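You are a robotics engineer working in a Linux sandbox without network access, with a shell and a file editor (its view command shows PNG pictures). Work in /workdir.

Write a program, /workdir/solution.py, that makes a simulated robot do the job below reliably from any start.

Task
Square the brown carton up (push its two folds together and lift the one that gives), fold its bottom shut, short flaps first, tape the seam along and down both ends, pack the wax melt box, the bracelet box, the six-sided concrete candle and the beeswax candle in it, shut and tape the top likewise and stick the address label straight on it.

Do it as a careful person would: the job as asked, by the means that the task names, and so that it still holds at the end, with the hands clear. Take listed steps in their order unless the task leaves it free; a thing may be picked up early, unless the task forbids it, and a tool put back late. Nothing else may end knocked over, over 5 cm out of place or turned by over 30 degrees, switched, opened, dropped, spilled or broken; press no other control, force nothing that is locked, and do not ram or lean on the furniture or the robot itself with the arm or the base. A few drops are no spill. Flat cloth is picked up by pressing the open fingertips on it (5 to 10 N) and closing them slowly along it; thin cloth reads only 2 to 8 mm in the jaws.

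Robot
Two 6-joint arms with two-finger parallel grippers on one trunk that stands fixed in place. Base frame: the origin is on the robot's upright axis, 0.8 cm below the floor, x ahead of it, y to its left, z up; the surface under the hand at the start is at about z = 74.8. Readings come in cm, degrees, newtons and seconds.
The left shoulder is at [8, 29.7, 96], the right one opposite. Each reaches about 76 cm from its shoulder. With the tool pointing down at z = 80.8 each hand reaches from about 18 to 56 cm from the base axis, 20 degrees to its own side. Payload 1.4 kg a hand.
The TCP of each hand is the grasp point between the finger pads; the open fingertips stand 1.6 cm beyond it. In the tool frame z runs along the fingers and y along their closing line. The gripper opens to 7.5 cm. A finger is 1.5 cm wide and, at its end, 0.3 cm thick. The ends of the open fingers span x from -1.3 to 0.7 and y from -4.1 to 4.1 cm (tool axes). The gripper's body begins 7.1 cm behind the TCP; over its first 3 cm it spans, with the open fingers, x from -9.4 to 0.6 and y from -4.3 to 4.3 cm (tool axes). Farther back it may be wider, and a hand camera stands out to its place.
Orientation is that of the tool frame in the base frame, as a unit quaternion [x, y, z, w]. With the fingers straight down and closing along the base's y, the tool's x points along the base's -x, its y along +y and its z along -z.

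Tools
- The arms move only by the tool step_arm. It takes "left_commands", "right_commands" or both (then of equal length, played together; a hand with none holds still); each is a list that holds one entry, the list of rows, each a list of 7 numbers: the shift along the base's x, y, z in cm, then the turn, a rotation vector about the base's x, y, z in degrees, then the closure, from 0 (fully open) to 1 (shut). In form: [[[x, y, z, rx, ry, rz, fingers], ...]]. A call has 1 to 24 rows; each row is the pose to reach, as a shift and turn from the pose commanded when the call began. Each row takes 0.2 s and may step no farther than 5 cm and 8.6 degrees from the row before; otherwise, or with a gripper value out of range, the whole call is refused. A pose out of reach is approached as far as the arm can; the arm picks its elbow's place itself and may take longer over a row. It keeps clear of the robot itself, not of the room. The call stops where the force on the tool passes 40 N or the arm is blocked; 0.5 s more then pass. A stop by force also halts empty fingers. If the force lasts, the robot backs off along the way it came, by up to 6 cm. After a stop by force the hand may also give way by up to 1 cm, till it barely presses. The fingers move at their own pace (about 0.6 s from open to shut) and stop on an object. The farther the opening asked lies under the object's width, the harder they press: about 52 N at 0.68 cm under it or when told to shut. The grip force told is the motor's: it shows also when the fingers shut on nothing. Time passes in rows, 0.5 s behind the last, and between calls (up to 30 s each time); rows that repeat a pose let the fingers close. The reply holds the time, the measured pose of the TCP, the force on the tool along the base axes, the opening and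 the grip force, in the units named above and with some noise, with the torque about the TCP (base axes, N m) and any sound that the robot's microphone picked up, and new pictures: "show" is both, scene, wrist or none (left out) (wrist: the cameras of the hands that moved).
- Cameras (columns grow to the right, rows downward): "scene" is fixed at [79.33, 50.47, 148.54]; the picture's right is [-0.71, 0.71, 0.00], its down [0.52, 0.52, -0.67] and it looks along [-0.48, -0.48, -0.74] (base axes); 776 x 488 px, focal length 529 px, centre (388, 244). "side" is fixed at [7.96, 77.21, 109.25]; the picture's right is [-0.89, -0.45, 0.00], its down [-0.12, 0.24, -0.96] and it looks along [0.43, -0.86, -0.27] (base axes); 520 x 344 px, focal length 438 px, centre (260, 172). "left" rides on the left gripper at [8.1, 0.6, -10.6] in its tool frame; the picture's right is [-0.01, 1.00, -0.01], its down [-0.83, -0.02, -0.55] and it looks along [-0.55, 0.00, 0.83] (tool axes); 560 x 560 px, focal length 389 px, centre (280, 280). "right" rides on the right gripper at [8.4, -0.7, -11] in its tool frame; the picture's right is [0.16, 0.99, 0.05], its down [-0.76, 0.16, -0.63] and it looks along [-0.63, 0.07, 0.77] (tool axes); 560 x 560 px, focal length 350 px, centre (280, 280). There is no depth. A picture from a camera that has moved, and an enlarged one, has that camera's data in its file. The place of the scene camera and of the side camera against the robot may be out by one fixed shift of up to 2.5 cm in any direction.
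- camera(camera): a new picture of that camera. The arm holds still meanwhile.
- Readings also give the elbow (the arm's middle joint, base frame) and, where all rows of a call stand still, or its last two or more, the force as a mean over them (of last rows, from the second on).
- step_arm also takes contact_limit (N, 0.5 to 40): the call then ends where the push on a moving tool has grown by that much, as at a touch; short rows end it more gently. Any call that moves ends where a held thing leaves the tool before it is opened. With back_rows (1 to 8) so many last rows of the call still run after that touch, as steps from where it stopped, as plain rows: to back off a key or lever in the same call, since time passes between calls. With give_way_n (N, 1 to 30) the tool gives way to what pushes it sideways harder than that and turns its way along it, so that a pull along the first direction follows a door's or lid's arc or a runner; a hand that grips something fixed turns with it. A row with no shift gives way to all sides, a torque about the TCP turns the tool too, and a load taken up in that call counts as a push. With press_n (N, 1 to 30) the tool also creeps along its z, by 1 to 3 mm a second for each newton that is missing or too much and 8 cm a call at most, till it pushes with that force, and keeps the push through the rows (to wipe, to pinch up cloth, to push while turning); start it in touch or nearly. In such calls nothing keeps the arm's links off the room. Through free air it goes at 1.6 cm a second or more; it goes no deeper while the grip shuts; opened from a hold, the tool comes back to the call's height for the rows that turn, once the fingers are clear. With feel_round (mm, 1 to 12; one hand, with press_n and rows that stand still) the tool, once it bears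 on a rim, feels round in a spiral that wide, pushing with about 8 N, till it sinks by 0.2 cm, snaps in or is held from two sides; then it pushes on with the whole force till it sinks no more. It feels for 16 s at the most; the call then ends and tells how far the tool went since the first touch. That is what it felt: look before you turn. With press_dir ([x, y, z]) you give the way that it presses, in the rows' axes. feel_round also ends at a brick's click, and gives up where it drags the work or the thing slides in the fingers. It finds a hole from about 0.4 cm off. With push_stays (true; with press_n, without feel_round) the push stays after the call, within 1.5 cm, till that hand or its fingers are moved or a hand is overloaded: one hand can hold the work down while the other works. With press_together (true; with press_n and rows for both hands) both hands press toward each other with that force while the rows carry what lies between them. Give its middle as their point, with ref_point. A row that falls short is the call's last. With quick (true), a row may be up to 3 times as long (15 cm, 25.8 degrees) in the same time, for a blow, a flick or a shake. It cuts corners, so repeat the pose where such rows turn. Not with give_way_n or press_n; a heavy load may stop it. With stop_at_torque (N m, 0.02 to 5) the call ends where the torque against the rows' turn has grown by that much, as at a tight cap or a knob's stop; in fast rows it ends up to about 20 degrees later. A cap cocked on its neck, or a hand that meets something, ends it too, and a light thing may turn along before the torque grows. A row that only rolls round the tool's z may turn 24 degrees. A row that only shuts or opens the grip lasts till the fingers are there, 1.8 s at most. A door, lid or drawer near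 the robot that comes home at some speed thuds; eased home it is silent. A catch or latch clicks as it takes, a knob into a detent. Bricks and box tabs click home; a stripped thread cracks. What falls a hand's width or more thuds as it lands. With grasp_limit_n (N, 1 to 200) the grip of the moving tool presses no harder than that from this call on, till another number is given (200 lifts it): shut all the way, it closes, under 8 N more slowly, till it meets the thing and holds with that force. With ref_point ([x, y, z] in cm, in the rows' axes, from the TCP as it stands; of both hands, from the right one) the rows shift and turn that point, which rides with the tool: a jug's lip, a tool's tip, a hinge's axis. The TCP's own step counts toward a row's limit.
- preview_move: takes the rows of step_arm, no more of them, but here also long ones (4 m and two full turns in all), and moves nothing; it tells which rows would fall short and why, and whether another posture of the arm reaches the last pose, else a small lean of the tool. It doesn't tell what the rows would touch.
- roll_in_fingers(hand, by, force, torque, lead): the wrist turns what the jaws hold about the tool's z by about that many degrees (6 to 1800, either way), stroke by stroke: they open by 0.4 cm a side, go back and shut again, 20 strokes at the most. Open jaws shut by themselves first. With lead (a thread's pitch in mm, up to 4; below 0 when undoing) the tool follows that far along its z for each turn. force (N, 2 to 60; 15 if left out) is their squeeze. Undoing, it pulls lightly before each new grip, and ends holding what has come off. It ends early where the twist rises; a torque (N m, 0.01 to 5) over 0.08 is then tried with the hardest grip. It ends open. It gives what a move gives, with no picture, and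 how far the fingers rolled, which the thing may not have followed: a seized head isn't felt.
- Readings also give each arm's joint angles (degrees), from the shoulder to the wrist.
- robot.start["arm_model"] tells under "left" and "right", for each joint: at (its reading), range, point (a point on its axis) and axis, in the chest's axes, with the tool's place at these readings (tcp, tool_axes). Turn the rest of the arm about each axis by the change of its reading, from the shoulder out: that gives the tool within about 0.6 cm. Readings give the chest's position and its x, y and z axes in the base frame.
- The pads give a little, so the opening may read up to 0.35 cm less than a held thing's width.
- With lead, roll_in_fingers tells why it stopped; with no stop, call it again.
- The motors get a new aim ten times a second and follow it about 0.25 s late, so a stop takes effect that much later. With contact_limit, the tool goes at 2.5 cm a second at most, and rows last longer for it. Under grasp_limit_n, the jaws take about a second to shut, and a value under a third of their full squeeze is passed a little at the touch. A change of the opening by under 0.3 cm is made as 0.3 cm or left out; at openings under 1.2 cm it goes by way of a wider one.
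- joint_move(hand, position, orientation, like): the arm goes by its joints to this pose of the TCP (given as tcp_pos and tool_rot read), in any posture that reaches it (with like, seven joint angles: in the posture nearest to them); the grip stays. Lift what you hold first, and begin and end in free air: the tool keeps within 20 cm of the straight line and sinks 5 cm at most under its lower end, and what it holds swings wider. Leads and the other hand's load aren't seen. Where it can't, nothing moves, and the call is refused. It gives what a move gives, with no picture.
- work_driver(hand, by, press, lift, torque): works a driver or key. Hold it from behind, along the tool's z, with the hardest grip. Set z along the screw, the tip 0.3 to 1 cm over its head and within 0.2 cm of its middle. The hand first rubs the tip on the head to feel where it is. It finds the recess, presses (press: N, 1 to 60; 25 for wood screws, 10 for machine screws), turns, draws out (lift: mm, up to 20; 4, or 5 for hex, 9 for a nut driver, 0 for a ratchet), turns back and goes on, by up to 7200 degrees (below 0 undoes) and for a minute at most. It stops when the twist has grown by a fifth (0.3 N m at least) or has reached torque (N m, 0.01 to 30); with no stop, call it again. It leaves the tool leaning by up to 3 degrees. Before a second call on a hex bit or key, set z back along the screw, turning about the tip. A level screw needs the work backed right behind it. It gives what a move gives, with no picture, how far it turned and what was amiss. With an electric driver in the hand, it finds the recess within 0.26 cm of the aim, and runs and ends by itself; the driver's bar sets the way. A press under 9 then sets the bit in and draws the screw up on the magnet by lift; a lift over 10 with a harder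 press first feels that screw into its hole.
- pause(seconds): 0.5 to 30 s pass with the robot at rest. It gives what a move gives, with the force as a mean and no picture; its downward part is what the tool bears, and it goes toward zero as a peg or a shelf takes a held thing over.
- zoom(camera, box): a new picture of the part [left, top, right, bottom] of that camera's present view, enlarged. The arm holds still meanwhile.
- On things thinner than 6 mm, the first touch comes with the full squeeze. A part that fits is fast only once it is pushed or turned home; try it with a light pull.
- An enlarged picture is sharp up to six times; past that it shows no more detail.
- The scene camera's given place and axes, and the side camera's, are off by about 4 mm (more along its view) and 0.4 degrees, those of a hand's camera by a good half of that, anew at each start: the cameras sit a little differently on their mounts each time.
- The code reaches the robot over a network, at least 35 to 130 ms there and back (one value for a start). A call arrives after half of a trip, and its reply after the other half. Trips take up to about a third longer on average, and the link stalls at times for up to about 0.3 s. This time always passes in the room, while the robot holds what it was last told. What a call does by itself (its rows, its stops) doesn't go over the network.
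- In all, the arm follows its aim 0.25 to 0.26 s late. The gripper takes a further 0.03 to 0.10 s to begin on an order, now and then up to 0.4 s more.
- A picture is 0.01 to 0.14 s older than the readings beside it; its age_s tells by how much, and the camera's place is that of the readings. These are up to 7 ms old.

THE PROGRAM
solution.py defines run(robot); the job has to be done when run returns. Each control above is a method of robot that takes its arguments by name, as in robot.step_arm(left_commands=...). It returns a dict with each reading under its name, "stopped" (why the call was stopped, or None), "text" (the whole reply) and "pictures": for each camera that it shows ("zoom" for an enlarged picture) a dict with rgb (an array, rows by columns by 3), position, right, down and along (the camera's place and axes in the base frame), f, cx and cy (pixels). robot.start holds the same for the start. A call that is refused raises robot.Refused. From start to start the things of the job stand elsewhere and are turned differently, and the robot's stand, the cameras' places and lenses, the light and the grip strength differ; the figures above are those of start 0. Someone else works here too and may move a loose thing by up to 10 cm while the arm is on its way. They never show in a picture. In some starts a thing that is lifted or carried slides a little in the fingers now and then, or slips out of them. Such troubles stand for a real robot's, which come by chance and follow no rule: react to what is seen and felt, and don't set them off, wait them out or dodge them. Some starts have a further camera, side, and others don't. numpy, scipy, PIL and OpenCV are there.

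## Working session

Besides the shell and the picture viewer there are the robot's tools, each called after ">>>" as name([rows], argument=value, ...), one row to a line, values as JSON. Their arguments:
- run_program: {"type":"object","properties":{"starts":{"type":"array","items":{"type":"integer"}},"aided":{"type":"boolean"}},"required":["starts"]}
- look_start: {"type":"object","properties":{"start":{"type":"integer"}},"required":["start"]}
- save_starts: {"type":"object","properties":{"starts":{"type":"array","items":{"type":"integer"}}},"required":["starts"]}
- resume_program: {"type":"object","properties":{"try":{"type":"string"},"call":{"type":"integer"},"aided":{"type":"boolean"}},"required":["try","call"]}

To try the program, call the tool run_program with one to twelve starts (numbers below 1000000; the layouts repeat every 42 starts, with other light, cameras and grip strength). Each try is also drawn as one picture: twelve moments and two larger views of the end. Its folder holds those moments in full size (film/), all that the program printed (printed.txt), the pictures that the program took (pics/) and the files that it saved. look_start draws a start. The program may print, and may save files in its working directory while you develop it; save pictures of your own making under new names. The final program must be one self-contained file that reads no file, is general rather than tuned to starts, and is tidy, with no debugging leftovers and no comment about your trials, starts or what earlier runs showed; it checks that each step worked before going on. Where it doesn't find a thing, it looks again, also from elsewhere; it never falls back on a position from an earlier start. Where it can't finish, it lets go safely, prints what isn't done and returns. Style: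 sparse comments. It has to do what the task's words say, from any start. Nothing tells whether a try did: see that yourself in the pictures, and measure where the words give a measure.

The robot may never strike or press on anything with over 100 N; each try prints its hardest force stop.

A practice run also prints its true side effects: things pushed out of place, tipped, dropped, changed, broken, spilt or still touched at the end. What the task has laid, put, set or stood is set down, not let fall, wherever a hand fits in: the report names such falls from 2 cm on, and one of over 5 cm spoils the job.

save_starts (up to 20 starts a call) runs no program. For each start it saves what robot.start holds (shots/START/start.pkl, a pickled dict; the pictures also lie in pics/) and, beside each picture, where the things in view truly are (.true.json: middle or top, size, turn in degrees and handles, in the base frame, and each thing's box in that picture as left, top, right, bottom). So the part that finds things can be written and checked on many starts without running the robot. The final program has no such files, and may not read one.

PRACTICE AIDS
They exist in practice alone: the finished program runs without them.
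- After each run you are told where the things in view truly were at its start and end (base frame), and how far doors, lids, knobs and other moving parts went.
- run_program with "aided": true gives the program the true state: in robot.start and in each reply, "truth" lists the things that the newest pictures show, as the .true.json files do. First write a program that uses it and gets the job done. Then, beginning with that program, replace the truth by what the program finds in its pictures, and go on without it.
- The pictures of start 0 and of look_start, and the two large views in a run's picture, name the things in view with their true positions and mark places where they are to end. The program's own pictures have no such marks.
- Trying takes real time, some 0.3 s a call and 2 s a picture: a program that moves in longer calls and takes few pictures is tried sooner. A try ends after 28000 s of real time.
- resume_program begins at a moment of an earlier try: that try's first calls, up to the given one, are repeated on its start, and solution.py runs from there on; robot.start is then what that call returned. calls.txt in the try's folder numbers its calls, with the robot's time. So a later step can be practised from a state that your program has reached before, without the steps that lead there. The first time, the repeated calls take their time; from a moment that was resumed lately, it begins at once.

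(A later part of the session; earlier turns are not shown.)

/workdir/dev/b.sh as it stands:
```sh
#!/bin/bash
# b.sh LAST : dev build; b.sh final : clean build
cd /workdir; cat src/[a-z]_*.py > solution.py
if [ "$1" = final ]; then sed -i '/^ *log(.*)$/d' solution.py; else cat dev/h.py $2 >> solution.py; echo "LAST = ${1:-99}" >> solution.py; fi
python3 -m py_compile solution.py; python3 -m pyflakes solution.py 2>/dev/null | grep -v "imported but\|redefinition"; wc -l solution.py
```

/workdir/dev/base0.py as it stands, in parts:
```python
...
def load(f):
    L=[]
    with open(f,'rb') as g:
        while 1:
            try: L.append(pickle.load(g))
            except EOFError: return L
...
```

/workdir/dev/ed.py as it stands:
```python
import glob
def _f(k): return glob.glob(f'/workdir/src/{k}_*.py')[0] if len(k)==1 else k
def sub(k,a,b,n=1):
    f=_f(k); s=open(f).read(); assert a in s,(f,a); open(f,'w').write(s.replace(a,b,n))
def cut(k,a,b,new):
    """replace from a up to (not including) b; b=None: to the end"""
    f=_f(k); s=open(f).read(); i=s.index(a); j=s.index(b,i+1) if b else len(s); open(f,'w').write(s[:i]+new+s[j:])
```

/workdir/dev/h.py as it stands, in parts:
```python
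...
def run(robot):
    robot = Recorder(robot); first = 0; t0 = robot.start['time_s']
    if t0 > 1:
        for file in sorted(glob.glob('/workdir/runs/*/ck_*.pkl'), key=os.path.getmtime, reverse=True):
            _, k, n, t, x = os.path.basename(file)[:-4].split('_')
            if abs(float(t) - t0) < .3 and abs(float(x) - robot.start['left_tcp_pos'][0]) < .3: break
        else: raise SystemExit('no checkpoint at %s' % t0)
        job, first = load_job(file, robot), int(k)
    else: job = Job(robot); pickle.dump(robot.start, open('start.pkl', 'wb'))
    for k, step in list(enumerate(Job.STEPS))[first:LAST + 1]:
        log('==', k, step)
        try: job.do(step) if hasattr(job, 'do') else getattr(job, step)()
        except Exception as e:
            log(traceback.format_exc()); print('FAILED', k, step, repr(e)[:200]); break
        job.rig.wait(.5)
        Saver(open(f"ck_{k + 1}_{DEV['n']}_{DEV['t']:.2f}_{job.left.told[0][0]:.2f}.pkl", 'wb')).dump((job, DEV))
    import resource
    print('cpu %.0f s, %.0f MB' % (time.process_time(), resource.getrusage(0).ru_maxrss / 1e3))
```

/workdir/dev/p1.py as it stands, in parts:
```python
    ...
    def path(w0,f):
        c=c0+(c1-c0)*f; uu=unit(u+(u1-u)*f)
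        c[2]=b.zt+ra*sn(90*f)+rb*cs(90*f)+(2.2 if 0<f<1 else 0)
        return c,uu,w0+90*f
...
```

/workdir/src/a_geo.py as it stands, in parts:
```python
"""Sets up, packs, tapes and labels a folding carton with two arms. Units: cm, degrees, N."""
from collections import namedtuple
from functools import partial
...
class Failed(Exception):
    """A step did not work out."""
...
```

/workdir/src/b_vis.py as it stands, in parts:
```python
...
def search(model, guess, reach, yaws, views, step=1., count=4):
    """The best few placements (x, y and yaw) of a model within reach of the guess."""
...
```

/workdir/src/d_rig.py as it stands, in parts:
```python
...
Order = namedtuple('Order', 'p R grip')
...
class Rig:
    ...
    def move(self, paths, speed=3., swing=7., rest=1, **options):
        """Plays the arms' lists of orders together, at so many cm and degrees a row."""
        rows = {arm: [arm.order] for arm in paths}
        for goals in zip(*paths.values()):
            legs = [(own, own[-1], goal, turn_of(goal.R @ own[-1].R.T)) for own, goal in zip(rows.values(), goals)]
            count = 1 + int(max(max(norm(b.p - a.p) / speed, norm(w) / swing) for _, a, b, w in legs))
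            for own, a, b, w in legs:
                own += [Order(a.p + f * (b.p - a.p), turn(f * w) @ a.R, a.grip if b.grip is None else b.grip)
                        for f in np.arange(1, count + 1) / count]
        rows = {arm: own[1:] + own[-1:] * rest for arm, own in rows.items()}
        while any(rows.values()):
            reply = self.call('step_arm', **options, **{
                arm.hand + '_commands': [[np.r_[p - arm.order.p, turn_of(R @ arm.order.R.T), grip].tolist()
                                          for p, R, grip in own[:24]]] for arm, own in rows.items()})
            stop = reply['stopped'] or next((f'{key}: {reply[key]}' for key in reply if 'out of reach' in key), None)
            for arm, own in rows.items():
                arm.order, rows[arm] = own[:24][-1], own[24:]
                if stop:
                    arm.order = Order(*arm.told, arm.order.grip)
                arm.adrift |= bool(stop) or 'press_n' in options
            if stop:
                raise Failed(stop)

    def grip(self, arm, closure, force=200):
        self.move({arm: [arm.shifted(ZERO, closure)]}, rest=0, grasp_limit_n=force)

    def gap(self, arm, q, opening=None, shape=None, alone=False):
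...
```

>>> run_program(starts=[2,4,6,9,16], aided=true)

```text
start 2: the program ran to its end; ended at 198 s after 104 calls; force stops 0; side effects: parcel carton right is still touched; parcel carton left is still touched; picture: runs/060_start2/film.png
truly, at the start (base frame, cm): brown carton middle [47.5, 6.8, 74.3], turned -91.0 degrees; wax melt box middle [50.8, 45.7, 75.5], turned -172.0 degrees; brown carton inside top [42.8, 7.0, 82.0], turned -91.0 degrees; bracelet box middle [61.2, 30.7, 75.7], turned -45.0 degrees; six-sided concrete candle middle [49.0, 27.1, 76.3], turned 179.0 degrees; beeswax candle middle [38.6, 22.5, 78.0], turned 14.0 degrees; address label middle [51.1, -45.8, 81.6], turned -73.0 degrees; brown carton back bottom flap middle [38.0, -7.9, 75.2], turned to 0.0 degrees (shut 90.0, open 0.0); brown carton right bottom flap middle [38.3, -10.9, 74.6], turned to -0.0 degrees (shut 90.0, open 0.0); brown carton front bottom flap middle [38.4, 7.1, 74.3], turned to 0.0 degrees (shut 90.0, open 0.0); brown carton left bottom flap middle [38.8, 10.1, 75.0], turned to 0.0 degrees (shut 90.0, open 0.0); brown carton back wall middle [47.1, -8.1, 75.2], turned to 178.0 degrees (shut 90.0, open 0.0); brown carton right wall middle [47.0, -11.2, 74.6], turned to 2.0 degrees (shut 90.0, open 0.0); brown carton left wall middle [47.6, 9.8, 75.0], turned to 2.0 degrees (shut 90.0, open 0.0); brown carton back top flap middle [56.3, -8.4, 75.2], turned to 0.0 degrees (shut 90.0, open 0.0); brown carton right top flap middle [55.8, -11.4, 74.6], turned to -0.0 degrees (shut 90.0, open 0.0)
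truly, at the end (base frame, cm): brown carton middle [47.7, 6.5, 74.3], turned -92.0 degrees; wax melt box middle [50.8, 45.7, 75.5], turned -172.0 degrees; brown carton inside top [43.0, 6.7, 82.0], turned -92.0 degrees; bracelet box middle [61.2, 30.7, 75.7], turned -45.0 degrees; six-sided concrete candle middle [40.0, 25.6, 76.3], turned 180.0 degrees; beeswax candle middle [40.1, 35.9, 78.0], turned 44.0 degrees; address label middle [51.1, -45.8, 81.6], turned -73.0 degrees; brown carton left wall middle [48.0, 15.3, 81.8], turned to 75.1 degrees (shut 90.0, open 0.0); brown carton right wall middle [47.4, -6.1, 81.7], turned to 75.1 degrees (shut 90.0, open 0.0); brown carton back wall middle [47.6, 2.7, 89.2], turned to 104.9 degrees (shut 90.0, open 0.0); brown carton left bottom flap middle [39.3, 15.6, 81.8], turned to 0.0 degrees (shut 90.0, open 0.0); brown carton left top flap middle [56.7, 15.0, 81.8], turned to 0.0 degrees (shut 90.0, open 0.0); brown carton right bottom flap middle [38.6, -5.8, 81.7], turned to -0.0 degrees (shut 90.0, open 0.0); brown carton right top flap middle [56.1, -6.3, 81.7], turned to -0.0 degrees (shut 90.0, open 0.0); brown carton back bottom flap middle [38.5, 3.0, 89.2], turned to 0.0 degrees (shut 90.0, open 0.0); brown carton back top flap middle [56.8, 2.4, 89.2], turned to 0.0 degrees (shut 90.0, open 0.0)
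truly, parts that move: brown carton back bottom flap turns from 90 (shut) to 0 (open) degrees: 0 at the start, 0 to 0 on the way, 0 at the end; brown carton right bottom flap turns from 90 (shut) to 0 (open) degrees: -0 at the start, -0 to -0 on the way, -0 at the end; brown carton front bottom flap turns from 90 (shut) to 0 (open) degrees: 0 at the start, 0 to 0.1 on the way, 0.1 at the end; brown carton left bottom flap turns from 90 (shut) to 0 (open) degrees: 0 at the start, 0 to 0 on the way, 0 at the end; brown carton back wall turns from 90 (shut) to 0 (open) degrees: 178 at the start, 104.9 to 178 on the way, 104.9 at the end; brown carton right wall turns from 90 (shut) to 0 (open) degrees: 2 at the start, 2 to 75.1 on the way, 75.1 at the end; brown carton left wall turns from 90 (shut) to 0 (open) degrees: 2 at the start, 2 to 75.1 on the way, 75.1 at the end; brown carton back top flap turns from 90 (shut) to 0 (open) degrees: 0 at the start, 0 to 0 on the way, 0 at the end
FAILED 2 square Failed('stopped in row 24 (right hand): the held thing left the tool; the commanded pose is now the measured one')
cpu 27 s, 347 MB

start 4: the program ran to its end; ended at 249 s after 135 calls; force stops 0; side effects: parcel carton right is still touched; parcel carton back is still touched; parcel carton left is still touched; picture: runs/060_start4/film.png
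truly, at the start (base frame, cm): brown carton middle [32.8, -1.2, 73.5], turned -21.0 degrees; wax melt box middle [56.1, 17.3, 74.7], turned -142.0 degrees; brown carton inside top [31.2, -5.6, 81.2], turned -21.0 degrees; bracelet box middle [40.9, 39.7, 74.9], turned 81.0 degrees; six-sided concrete candle middle [35.9, 27.2, 75.6], turned 175.0 degrees; beeswax candle middle [43.7, 21.1, 77.4], turned -52.0 degrees; address label middle [58.9, -39.5, 80.9], turned -96.0 degrees; brown carton left bottom flap middle [26.9, -8.2, 74.2], turned to 0.0 degrees (shut 90.0, open 0.0); brown carton front bottom flap middle [29.6, -9.7, 73.5], turned to 0.0 degrees (shut 90.0, open 0.0); brown carton left wall middle [30.0, -0.1, 74.2], turned to 2.0 degrees (shut 90.0, open 0.0); brown carton left top flap middle [33.2, 8.1, 74.2], turned to 0.0 degrees (shut 90.0, open 0.0); brown carton back bottom flap middle [43.6, -15.0, 74.4], turned to 0.0 degrees (shut 90.0, open 0.0); brown carton front top flap middle [36.1, 7.4, 73.5], turned to 0.0 degrees (shut 90.0, open 0.0); brown carton back wall middle [46.8, -6.5, 74.4], turned to 178.0 degrees (shut 90.0, open 0.0); brown carton right bottom flap middle [46.5, -15.7, 73.8], turned to -0.0 degrees (shut 90.0, open 0.0); red tape gun middle [39.9, -28.6, 76.2], turned -52.0 degrees
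truly, at the end (base frame, cm): brown carton middle [42.7, 9.8, 73.5], turned -90.0 degrees; wax melt box middle [53.9, 41.7, 74.7], turned -90.0 degrees; brown carton inside top [38.0, 9.8, 81.2], turned -90.0 degrees; bracelet box middle [40.9, 39.7, 74.9], turned 81.0 degrees; six-sided concrete candle middle [35.9, 27.2, 75.6], turned 175.0 degrees; beeswax candle middle [33.9, 49.6, 77.4], turned -7.0 degrees; address label middle [58.9, -39.5, 80.9], turned -96.0 degrees; brown carton left wall middle [42.7, 18.5, 81.0], turned to 74.7 degrees (shut 90.0, open 0.0); brown carton right wall middle [42.7, -2.8, 80.9], turned to 74.7 degrees (shut 90.0, open 0.0); brown carton left bottom flap middle [34.0, 18.5, 81.0], turned to 0.0 degrees (shut 90.0, open 0.0); brown carton back wall middle [42.7, 5.9, 88.4], turned to 105.3 degrees (shut 90.0, open 0.0); brown carton left top flap middle [51.4, 18.5, 81.0], turned to 0.3 degrees (shut 90.0, open 0.0); brown carton right bottom flap middle [34.0, -2.8, 80.9], turned to -0.0 degrees (shut 90.0, open 0.0); brown carton right top flap middle [51.5, -2.8, 80.9], turned to -0.0 degrees (shut 90.0, open 0.0); brown carton back bottom flap middle [33.6, 5.9, 88.3], turned to 0.4 degrees (shut 90.0, open 0.0); brown carton back top flap middle [51.8, 5.9, 88.4], turned to 0.0 degrees (shut 90.0, open 0.0)
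truly, parts that move: brown carton left bottom flap turns from 90 (shut) to 0 (open) degrees: 0 at the start, 0 to 0 on the way, 0 at the end; brown carton front bottom flap turns from 90 (shut) to 0 (open) degrees: 0 at the start, 0 to 0 on the way, 0 at the end; brown carton left wall turns from 90 (shut) to 0 (open) degrees: 2 at the start, 2 to 74.7 on the way, 74.7 at the end; brown carton left top flap turns from 90 (shut) to 0 (open) degrees: 0 at the start, 0 to 0.4 on the way, 0.3 at the end; brown carton back bottom flap turns from 90 (shut) to 0 (open) degrees: 0 at the start, 0 to 0.5 on the way, 0.4 at the end; brown carton front top flap turns from 90 (shut) to 0 (open) degrees: 0 at the start, 0 to 0 on the way, 0 at the end; brown carton back wall turns from 90 (shut) to 0 (open) degrees: 178 at the start, 105.3 to 178 on the way, 105.3 at the end; brown carton right bottom flap turns from 90 (shut) to 0 (open) degrees: -0 at the start, -0.1 to -0 on the way, -0 at the end
FAILED 2 square Failed('stopped in row 24 (right hand): the held thing left the tool; the commanded pose is now the measured one')
cpu 27 s, 346 MB

start 6: the program ran to its end; ended at 198 s after 102 calls; force stops 0; side effects: parcel carton right is still touched; parcel carton back is still touched; parcel carton left is still touched; picture: runs/060_start6/film.png
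truly, at the start (base frame, cm): brown carton middle [53.4, 17.7, 74.9], turned -100.0 degrees; wax melt box middle [59.7, 49.2, 76.1], turned -142.0 degrees; brown carton inside top [48.7, 18.5, 82.5], turned -100.0 degrees; bracelet box middle [45.2, 54.6, 76.3], turned -43.0 degrees; six-sided concrete candle middle [54.9, 34.6, 76.7], turned -73.0 degrees; beeswax candle middle [36.1, 41.5, 78.2], turned -71.0 degrees; address label middle [63.5, -34.0, 82.2], turned -105.0 degrees; brown carton back bottom flap middle [41.9, 4.5, 75.8], turned to 0.0 degrees (shut 90.0, open 0.0); brown carton back wall middle [50.9, 3.0, 75.8], turned to 178.0 degrees (shut 90.0, open 0.0); brown carton front bottom flap middle [44.4, 19.3, 74.9], turned to 0.0 degrees (shut 90.0, open 0.0); brown carton left bottom flap middle [45.3, 22.2, 75.5], turned to 0.0 degrees (shut 90.0, open 0.0); red tape gun middle [55.9, -17.5, 77.6], turned 45.0 degrees; brown carton back top flap middle [59.9, 1.4, 75.8], turned to 0.0 degrees (shut 90.0, open 0.0); brown carton left wall middle [53.9, 20.7, 75.5], turned to 2.0 degrees (shut 90.0, open 0.0)
truly, at the end (base frame, cm): brown carton middle [45.8, 6.4, 74.9], turned -87.0 degrees; wax melt box middle [59.7, 49.2, 76.1], turned -142.0 degrees; brown carton inside top [41.1, 6.1, 82.6], turned -87.0 degrees; bracelet box middle [45.2, 54.6, 76.3], turned -43.0 degrees; six-sided concrete candle middle [50.1, 39.1, 76.7], turned -59.0 degrees; beeswax candle middle [36.1, 41.5, 78.2], turned -71.0 degrees; address label middle [63.5, -34.0, 82.2], turned -105.0 degrees; brown carton right wall middle [46.8, -10.0, 79.8], turned to 40.3 degrees (shut 90.0, open 0.0); brown carton left wall middle [45.5, 11.3, 80.1], turned to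 40.3 degrees (shut 90.0, open 0.0); brown carton back wall middle [46.5, -5.0, 85.0], turned to 139.8 degrees (shut 90.0, open 0.0); brown carton left bottom flap middle [36.8, 10.7, 80.0], turned to 0.4 degrees (shut 90.0, open 0.0); brown carton right bottom flap middle [38.0, -10.4, 79.8], turned to -0.0 degrees (shut 90.0, open 0.0); brown carton right top flap middle [55.5, -9.4, 79.8], turned to -0.0 degrees (shut 90.0, open 0.0); brown carton left top flap middle [54.3, 11.8, 80.1], turned to 0.0 degrees (shut 90.0, open 0.0); brown carton back bottom flap middle [37.4, -5.6, 84.9], turned to 0.0 degrees (shut 90.0, open 0.0); brown carton back top flap middle [55.6, -4.5, 85.0], turned to 0.0 degrees (shut 90.0, open 0.0)
truly, parts that move: brown carton back bottom flap turns from 90 (shut) to 0 (open) degrees: 0 at the start, 0 to 0 on the way, 0 at the end; brown carton back wall turns from 90 (shut) to 0 (open) degrees: 178 at the start, 108.6 to 178 on the way, 139.8 at the end; brown carton front bottom flap turns from 90 (shut) to 0 (open) degrees: 0 at the start, 0 to 0 on the way, 0 at the end; brown carton left bottom flap turns from 90 (shut) to 0 (open) degrees: 0 at the start, 0 to 0.4 on the way, 0.4 at the end; brown carton back top flap turns from 90 (shut) to 0 (open) degrees: 0 at the start, 0 to 0 on the way, 0 at the end; brown carton left wall turns from 90 (shut) to 0 (open) degrees: 2 at the start, 2 to 71.4 on the way, 40.3 at the end; brown carton left top flap turns from 90 (shut) to 0 (open) degrees: 0 at the start, 0 to 0 on the way, 0 at the end; brown carton front top flap turns from 90 (shut) to 0 (open) degrees: 0 at the start, 0 to 0 on the way, 0 at the end
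FAILED 2 square Failed('stopped in row 14 (right hand): the held thing left the tool; the commanded pose is now the measured one')
cpu 25 s, 346 MB

start 9: the program ran to its end; ended at 245 s after 130 calls; force stops 0; side effects: parcel carton right is still touched; parcel carton back is still touched; parcel carton left is still touched; picture: runs/060_start9/film.png
truly, at the start (base frame, cm): brown carton middle [43.0, 7.0, 74.9], turned -70.0 degrees; wax melt box middle [62.6, 1.8, 76.1], turned -70.0 degrees; brown carton inside top [38.5, 5.4, 82.6], turned -70.0 degrees; bracelet box middle [53.8, 33.3, 76.3], turned 1.0 degrees; six-sided concrete candle middle [37.2, 28.0, 76.9], turned -33.0 degrees; beeswax candle middle [49.3, 48.1, 78.5], turned -72.0 degrees; address label middle [59.9, -46.1, 82.2], turned -49.0 degrees; brown carton back bottom flap middle [39.5, -10.2, 75.8], turned to 0.0 degrees (shut 90.0, open 0.0); brown carton front bottom flap middle [34.4, 3.9, 74.9], turned to 0.0 degrees (shut 90.0, open 0.0); brown carton left bottom flap middle [33.7, 6.8, 75.5], turned to 0.0 degrees (shut 90.0, open 0.0); brown carton right bottom flap middle [40.9, -12.9, 75.1], turned to -0.0 degrees (shut 90.0, open 0.0); brown carton back wall middle [48.1, -7.1, 75.8], turned to 178.0 degrees (shut 90.0, open 0.0); brown carton left wall middle [41.9, 9.8, 75.5], turned to 2.0 degrees (shut 90.0, open 0.0); red tape gun middle [50.5, -25.9, 77.6], turned 37.0 degrees; brown carton back top flap middle [56.7, -4.0, 75.8], turned to 0.0 degrees (shut 90.0, open 0.0); brown carton front top flap middle [51.6, 10.1, 74.9], turned to 0.0 degrees (shut 90.0, open 0.0)
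truly, at the end (base frame, cm): brown carton middle [44.2, 9.9, 74.9], turned -95.0 degrees; wax melt box middle [58.0, 30.3, 76.1], turned -75.0 degrees; brown carton inside top [39.5, 10.2, 82.6], turned -95.0 degrees; bracelet box middle [40.0, 42.1, 76.3], turned -60.0 degrees; six-sided concrete candle middle [37.2, 28.0, 76.9], turned -33.0 degrees; beeswax candle middle [49.3, 48.1, 78.5], turned -72.0 degrees; address label middle [59.9, -46.1, 82.2], turned -49.0 degrees; brown carton left wall middle [44.9, 17.9, 82.2], turned to 69.6 degrees (shut 90.0, open 0.0); brown carton right wall middle [43.1, -3.4, 82.0], turned to 69.6 degrees (shut 90.0, open 0.0); brown carton back wall middle [43.8, 4.7, 89.3], turned to 110.4 degrees (shut 90.0, open 0.0); brown carton left bottom flap middle [36.2, 18.6, 82.2], turned to 0.0 degrees (shut 90.0, open 0.0); brown carton left top flap middle [53.6, 17.2, 82.2], turned to 0.0 degrees (shut 90.0, open 0.0); brown carton right bottom flap middle [34.4, -2.7, 82.0], turned to -0.0 degrees (shut 90.0, open 0.0); brown carton right top flap middle [51.9, -4.1, 82.0], turned to -0.0 degrees (shut 90.0, open 0.0); brown carton back bottom flap middle [34.7, 5.4, 89.3], turned to 0.0 degrees (shut 90.0, open 0.0); brown carton back top flap middle [52.9, 3.9, 89.3], turned to 0.4 degrees (shut 90.0, open 0.0)
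truly, parts that move: brown carton back bottom flap turns from 90 (shut) to 0 (open) degrees: 0 at the start, 0 to 0 on the way, 0 at the end; brown carton front bottom flap turns from 90 (shut) to 0 (open) degrees: 0 at the start, 0 to 0.1 on the way, 0.1 at the end; brown carton left bottom flap turns from 90 (shut) to 0 (open) degrees: 0 at the start, 0 to 0 on the way, 0 at the end; brown carton right bottom flap turns from 90 (shut) to 0 (open) degrees: -0 at the start, -0 to -0 on the way, -0 at the end; brown carton back wall turns from 90 (shut) to 0 (open) degrees: 178 at the start, 110.4 to 178 on the way, 110.4 at the end; brown carton left wall turns from 90 (shut) to 0 (open) degrees: 2 at the start, 2 to 69.6 on the way, 69.6 at the end; brown carton back top flap turns from 90 (shut) to 0 (open) degrees: 0 at the start, 0 to 0.5 on the way, 0.4 at the end; brown carton front top flap turns from 90 (shut) to 0 (open) degrees: 0 at the start, 0 to 0 on the way, 0 at the end
FAILED 2 square Failed('stopped in row 4 (right hand): the held thing left the tool; the commanded pose is now the measured one')
cpu 29 s, 346 MB

start 16: the program ran to its end; ended at 266 s after 143 calls; force stops 0; side effects: parcel carton right is still touched; parcel carton back is still touched; parcel carton left is still touched; picture: runs/060_start16/film.png
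truly, at the start (base frame, cm): brown carton middle [41.2, 3.6, 74.6], turned -76.0 degrees; wax melt box middle [61.0, 28.3, 75.7], turned 59.0 degrees; brown carton inside top [36.6, 2.5, 82.3], turned -76.0 degrees; bracelet box middle [49.5, 22.1, 75.9], turned 44.0 degrees; six-sided concrete candle middle [64.8, 11.0, 76.6], turned -177.0 degrees; beeswax candle middle [49.9, 37.3, 78.3], turned 85.0 degrees; address label middle [68.3, -40.2, 81.9], turned -98.0 degrees; brown carton front bottom flap middle [32.3, 1.4, 74.6], turned to 0.0 degrees (shut 90.0, open 0.0); brown carton back bottom flap middle [35.8, -13.1, 75.5], turned to 0.0 degrees (shut 90.0, open 0.0); brown carton left bottom flap middle [32.0, 4.4, 75.3], turned to 0.0 degrees (shut 90.0, open 0.0); brown carton right bottom flap middle [36.9, -16.0, 74.9], turned to -0.0 degrees (shut 90.0, open 0.0); brown carton left wall middle [40.5, 6.5, 75.3], turned to 2.0 degrees (shut 90.0, open 0.0); brown carton back wall middle [44.7, -11.0, 75.5], turned to 178.0 degrees (shut 90.0, open 0.0); brown carton right wall middle [45.4, -13.9, 74.9], turned to 2.0 degrees (shut 90.0, open 0.0); brown carton left top flap middle [49.0, 8.6, 75.3], turned to 0.0 degrees (shut 90.0, open 0.0); brown carton front top flap middle [50.1, 5.7, 74.6], turned to 0.0 degrees (shut 90.0, open 0.0)
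truly, at the end (base frame, cm): brown carton middle [46.4, 10.0, 74.6], turned -95.0 degrees; wax melt box middle [61.0, 28.3, 75.7], turned 59.0 degrees; brown carton inside top [41.7, 10.4, 82.3], turned -95.0 degrees; bracelet box middle [41.3, 40.0, 75.9], turned 91.0 degrees; six-sided concrete candle middle [37.0, 28.2, 76.6], turned 137.0 degrees; beeswax candle middle [51.0, 39.8, 78.3], turned 82.0 degrees; address label middle [68.3, -40.2, 81.9], turned -98.0 degrees; brown carton left wall middle [47.1, 18.4, 82.0], turned to 72.4 degrees (shut 90.0, open 0.0); brown carton right wall middle [45.3, -2.9, 81.9], turned to 72.4 degrees (shut 90.0, open 0.0); brown carton left bottom flap middle [38.4, 19.1, 82.0], turned to 0.0 degrees (shut 90.0, open 0.0); brown carton back wall middle [46.0, 5.5, 89.3], turned to 107.7 degrees (shut 90.0, open 0.0); brown carton left top flap middle [55.8, 17.6, 82.0], turned to 0.0 degrees (shut 90.0, open 0.0); brown carton right bottom flap middle [36.5, -2.2, 81.9], turned to -0.0 degrees (shut 90.0, open 0.0); brown carton right top flap middle [54.0, -3.7, 81.9], turned to -0.0 degrees (shut 90.0, open 0.0); brown carton back bottom flap middle [36.9, 6.2, 89.3], turned to 0.0 degrees (shut 90.0, open 0.0); brown carton back top flap middle [55.1, 4.7, 89.3], turned to 0.0 degrees (shut 90.0, open 0.0)
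truly, parts that move: brown carton front bottom flap turns from 90 (shut) to 0 (open) degrees: 0 at the start, 0 to 0.1 on the way, 0.1 at the end; brown carton back bottom flap turns from 90 (shut) to 0 (open) degrees: 0 at the start, 0 to 0 on the way, 0 at the end; brown carton left bottom flap turns from 90 (shut) to 0 (open) degrees: 0 at the start, 0 to 0 on the way, 0 at the end; brown carton right bottom flap turns from 90 (shut) to 0 (open) degrees: -0 at the start, -0 to -0 on the way, -0 at the end; brown carton left wall turns from 90 (shut) to 0 (open) degrees: 2 at the start, 2 to 72.4 on the way, 72.4 at the end; brown carton back wall turns from 90 (shut) to 0 (open) degrees: 178 at the start, 107.7 to 178 on the way, 107.7 at the end; brown carton right wall turns from 90 (shut) to 0 (open) degrees: 2 at the start, 2 to 72.4 on the way, 72.4 at the end; brown carton left top flap turns from 90 (shut) to 0 (open) degrees: 0 at the start, 0 to 0 on the way, 0 at the end
FAILED 2 square Failed('stopped in row 24 (right hand): the held thing left the tool; the commanded pose is now the measured one')
cpu 34 s, 347 MB
```

```bash
cd /workdir && for s in 2 6; do grep -A40 "== 2" runs/060_start$s/log.txt | cut -c1-200 | grep -v "File\|^    " | tail -18; done; python3 - <<'E'
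import pickle
f=open('/workdir/runs/060_start6/rec.pkl','rb');R=[]
while 1:
    try:R.append(pickle.load(f))
    except EOFError:break
n,t,k,r=R[-1]
print(r['text'][:1200])
E
```

```text
87 161s   break_open:1344 L[47.2 18.9 73.8] F[-6  1  7] w0.00 m43 R[ 46.3 -20.7  74.1] F[ 1 -2  7] w1.08 m42  C[47.5, 6.8, 74.3] y-91 t0 w2/178 B0,-0,0,- T0,-0,0,- 
87 161s tops [-0.22 -0.26]
88 162s   break_open:1347 L[47.3 18.9 74. ] F[8 1 0] w0.00 m42 R[ 46.3 -20.7  74.2] F[-2 -2  2] w1.08 m42  C[47.5, 6.8, 74.3] y-91 t0 w2/178 B0,-0,0,- T0,-0,0,- 
89 164s   break_open:1348 L[47.2 17.2 73.9] F[-6 10  3] w0.00 m44 R[ 46.4 -18.9  74.3] F[  3 -10   3] w1.03 m44  C[47.5, 6.8, 74.3] y-92 t0 w2/178 B0,-0,0,- T0,-0,0,- 
90 165s   break_open:1349 L[47.2 17.2 74. ] F[ 8 11  1] w0.00 m44 R[ 46.6 -18.8  75.5] F[-1 -9 -4] w1.03 m42  C[47.6, 6.9, 74.6] y-91 t1 w2/178 B0,-0,0,- T0,-0,0,- 
91 167s   break_open:1351 L[47.4 16.8 74.1] F[ 6 21  2] w0.00 m38 R[ 46.6 -18.4  75.7] F[  7 -21  -1] w0.95 m37  C[47.8, 6.8, 74.3] y-92 t0 w6/174 B0,-0,0,0 T0,-0,-,- 
92 170s   arc:1339 L[47.5 17.2 73.9] F[6 9 2] w0.00 m43 R[ 46.8 -16.5  82. ] F[  2 -12   1] w1.03 m34  C[47.8, 6.8, 74.3] y-92 t0 w33/147 B0,-0,0,0 T0,-0,-,- 
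92 170s shrink 1.3755796876788438
93 173s   arc:1339 L[47.5 17.4 73.9] F[3 6 3] w0.00 m44 R[47.  -9.1 87.8] F[-4 -5  1] w1.08 m29  C[47.8, 6.8, 74.4] y-92 t0 w71/109 B0,-0,0,0 T0,-0,-,- 
95 180s   arc:1339 L[47.5 17.7 73.9] F[4 0 0] w0.00 m43 R[ 46.7 -17.7  81.2] F[0 0 2] w1.08 m30  C[47.7, 6.8, 74.3] y-92 t0 w28/152 B0,-0,0,- T0,-0,0,- 
96 182s   break_open:1361 L[47.7 21.  78.4] F[ 0  0 -3] w0.00 m33 R[ 46.6 -20.9  85.5] F[ 3 -1 -3] w1.08 m22  C[47.7, 6.8, 74.3] y-92 t0 w28/152 B0,-0,0,- T0,-0,-,0 
97 184s   look:783 L[41.8 13.9 95.6] F[8 0 1] w0.00 m14  C[47.7, 6.8, 74.3] y-92 t0 w28/152 B0,-0,0,0 T-,-0,-,0 
99 185s   look:783 R[ 41.4 -10.8  93.6] F[ 0  0 -3] w1.08 m8  C[47.7, 6.8, 74.3] y-92 t0 w28/152 B0,-0,0,0 T-,-0,-,0 
101 185s tube 0.56 [ 47.54   6.78  73.88 -92.5   27.83] ERR[-0.2 -0.  -0.2] -0 C[47.7, 6.8, 74.3] y-92 t0 w28/152 B0,-0,0,0 T-,-0,-,0
102 190s   bend_over:1367 L[47.5 19.4 77.6] F[-8 -1  2] w0.00 m18  C[47.7, 6.8, 74.3] y-92 t0 w28/152 B0,-0,0,0 T0,-,0,- 
103 192s   bend_over:1368 R[ 45.9 -19.3  82.8] F[ 0 -1  3] w3.48 m12  C[47.7, 6.8, 74.3] y-92 t0 w28/152 B0,-0,0,0 T0,-0,-,- 
104 198s   bend_over:1371 !!STOP stopped in row 24 (right hand): the held thing left the tool; the commanded pose is now the measured one L[47.6 17.4 74.1] F[0 2 0] w0.00 m27 R[46.6 -6.9 88.3] F[ 2 -1
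104 198s Traceback (most recent call last):
85 163s   break_open:1344 L[44.1 18.5 74.3] F[-3  2  8] w0.00 m50 R[ 46.8 -20.9  74.8] F[-8 -1  9] w1.08 m40  C[45.6, 6.6, 74.9] y-86 t0 w2/178 B0,-,0,0 T0,-,0,0 
85 163s tops [-0.16  0.01]
86 164s   break_open:1347 L[44.2 18.6 74.4] F[0 0 1] w0.00 m49 R[ 46.8 -20.9  74.9] F[ 2 -2  1] w1.10 m39  C[45.6, 6.6, 74.9] y-86 t0 w2/178 B0,-,0,0 T0,-,0,0 
87 166s   break_open:1348 L[44.3 17.  74.6] F[ 0 13  3] w0.00 m46 R[ 46.6 -19.1  75. ] F[  8 -10   1] w1.06 m40  C[45.6, 6.5, 74.9] y-86 t0 w2/178 B0,-,0,0 T0,-,0,0 
88 167s   break_open:1349 L[44.4 16.8 74.6] F[-9 10  3] w0.00 m44 R[ 46.8 -19.1  75.9] F[  2 -10  -4] w1.01 m38  C[45.8, 6.4, 75.1] y-86 t1 w2/178 B0,-,0,0 T0,-,0,0 
89 169s   break_open:1351 L[44.4 16.4 74.7] F[-4 21  1] w0.00 m36 R[ 46.8 -18.7  76.3] F[ -2 -20   0] w0.95 m36  C[45.8, 6.3, 74.9] y-86 t0 w6/174 B0,-,0,0 T0,-,0,0 
90 172s   arc:1339 L[44.4 17.  74.4] F[-4  8  5] w0.00 m41 R[ 46.9 -16.7  82.7] F[  1 -10   0] w1.03 m31  C[45.8, 6.4, 74.9] y-86 t0 w33/147 B0,-,0,0 T0,-,0,0 
90 172s shrink 1.270124353892605
91 175s   arc:1339 L[44.4 17.1 74.4] F[-1  4  4] w0.00 m48 R[46.4 -9.3 88.5] F[ 3 -4  5] w1.10 m28  C[45.8, 6.4, 75.0] y-86 t0 w71/109 B0,-,0,0 T0,-,0,0 
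93 182s   arc:1339 L[44.6 17.5 74.3] F[4 0 3] w0.00 m50 R[ 46.9 -18.2  81.8] F[-1  1  2] w1.10 m28  C[45.8, 6.5, 74.9] y-86 t0 w28/152 B0,-,0,0 T0,-,0,0 
94 184s   break_open:1361 L[44.2 20.7 78.9] F[ 2  0 -4] w0.00 m39 R[ 47.3 -21.   86.2] F[ 2  1 -3] w1.10 m20  C[45.8, 6.5, 74.9] y-86 t0 w28/152 B0,-,0,0 T0,-,0,0 
95 186s   look:783 L[38.7 13.5 94.2] F[7 0 1] w0.00 m26  C[45.8, 6.5, 74.9] y-86 t0 w28/152 B0,-,0,0 T0,-,-,0 
97 188s   look:783 R[ 42.1 -12.2  92.8] F[ 1  1 -4] w1.10 m10  C[45.8, 6.5, 74.9] y-86 t0 w28/152 B0,-0,0,0 T0,-,0,0 
99 188s tube 0.59 [ 45.66   6.58  74.28 -86.6   28.16] ERR[-0.1  0.1 -0.4] -1 C[45.8, 6.5, 74.9] y-86 t0 w28/152 B0,-0,0,0 T-,-0,-,0
100 192s   bend_over:1367 L[44.2 19.7 77.9] F[-8 -1  2] w0.00 m29  C[45.8, 6.5, 74.9] y-86 t0 w28/152 B0,-0,0,0 T0,-,0,- 
101 194s   bend_over:1368 R[ 46.9 -19.2  83.6] F[-2  0  2] w3.50 m14  C[45.8, 6.5, 74.9] y-86 t0 w28/152 B0,-0,-,0 T0,-0,-,0 
102 198s   bend_over:1371 !!STOP stopped in row 14 (right hand): the held thing left the tool; the commanded pose is now the measured one L[44.7 17.3 74.7] F[-1  2  0] w0.00 m33 R[ 46.4 -13.7  84.1] F
102 198s Traceback (most recent call last):
time_s: 197.5
left_tcp_pos: [44.92, 17.85, 76.62]
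left_tool_rot: [-0.033, 0.955, -0.294, -0.003]
left_contact_force: [-1.3, 1.8, 0.5]
left_torque: [-0.06, -0.03, 0.03]
left_grip_width: 0.0
left_grip_force: 39.0
left_joint angles: [3.4, 50.9, 0.0, 89.3, 36.5, 55.9, 8.3]
left_elbow: [28.48, 28.7, 112.61]
right_tcp_pos: [46.67, -14.85, 85.41]
right_tool_rot: [-0.043, 0.905, 0.424, 0.012]
right_contact_force: [0.2, -1.3, 0.0]
right_torque: [0.18, 0.0, 0.01]
right_grip_width: 2.13
right_grip_force: 13.9
right_joint angles: [3.4, 48.6, 0.0, 78.0, 50.8, 39.9, -0.8]
right_elbow: [27.8, -28.7, 113.51]
left joints allow a turn about the tool's z of: [130.0, -110.0]
right joints allow a turn about the tool's z of: [120.0, -120.0]
chest position: [-0.0, 0.01, 95.98]
chest axes: [[1.0, 0.0, 0.0], [0.0, 1.0, 0.0], [0.0, 0.0, 1.0]]
stopped in row 14 (right hand): the held thing left the tool; the commanded pose is now the measured one
```

```bash
cd /workdir && python3 - <<'E'
import sys; sys.path.insert(0,'dev')
from ed import *
sub('a',"from collections import namedtuple","import re\nfrom collections import namedtuple")
cut('d',"            for arm, own in rows.items():\n                arm.order, rows[arm]","    def grip(self",
'''            for arm, own in rows.items():
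                arm.order = Order(*arm.told, own[:24][-1].grip) if stop else own[:24][-1]
                arm.adrift |= bool(stop) or 'press_n' in options
            if stop and 'left the tool' in stop and not any(len(arm.load) for arm in rows):
                done = int(re.search(r'row (\\d+)', stop)[1]) - 1
                return self.move({arm: own[done:] for arm, own in rows.items()}, speed, swing, 0, **options)
            if stop:
                raise Failed(stop)
            rows = {arm: own[24:] for arm, own in rows.items()}

''')
E
dev/b.sh 99
```

```text
1701 solution.py
```

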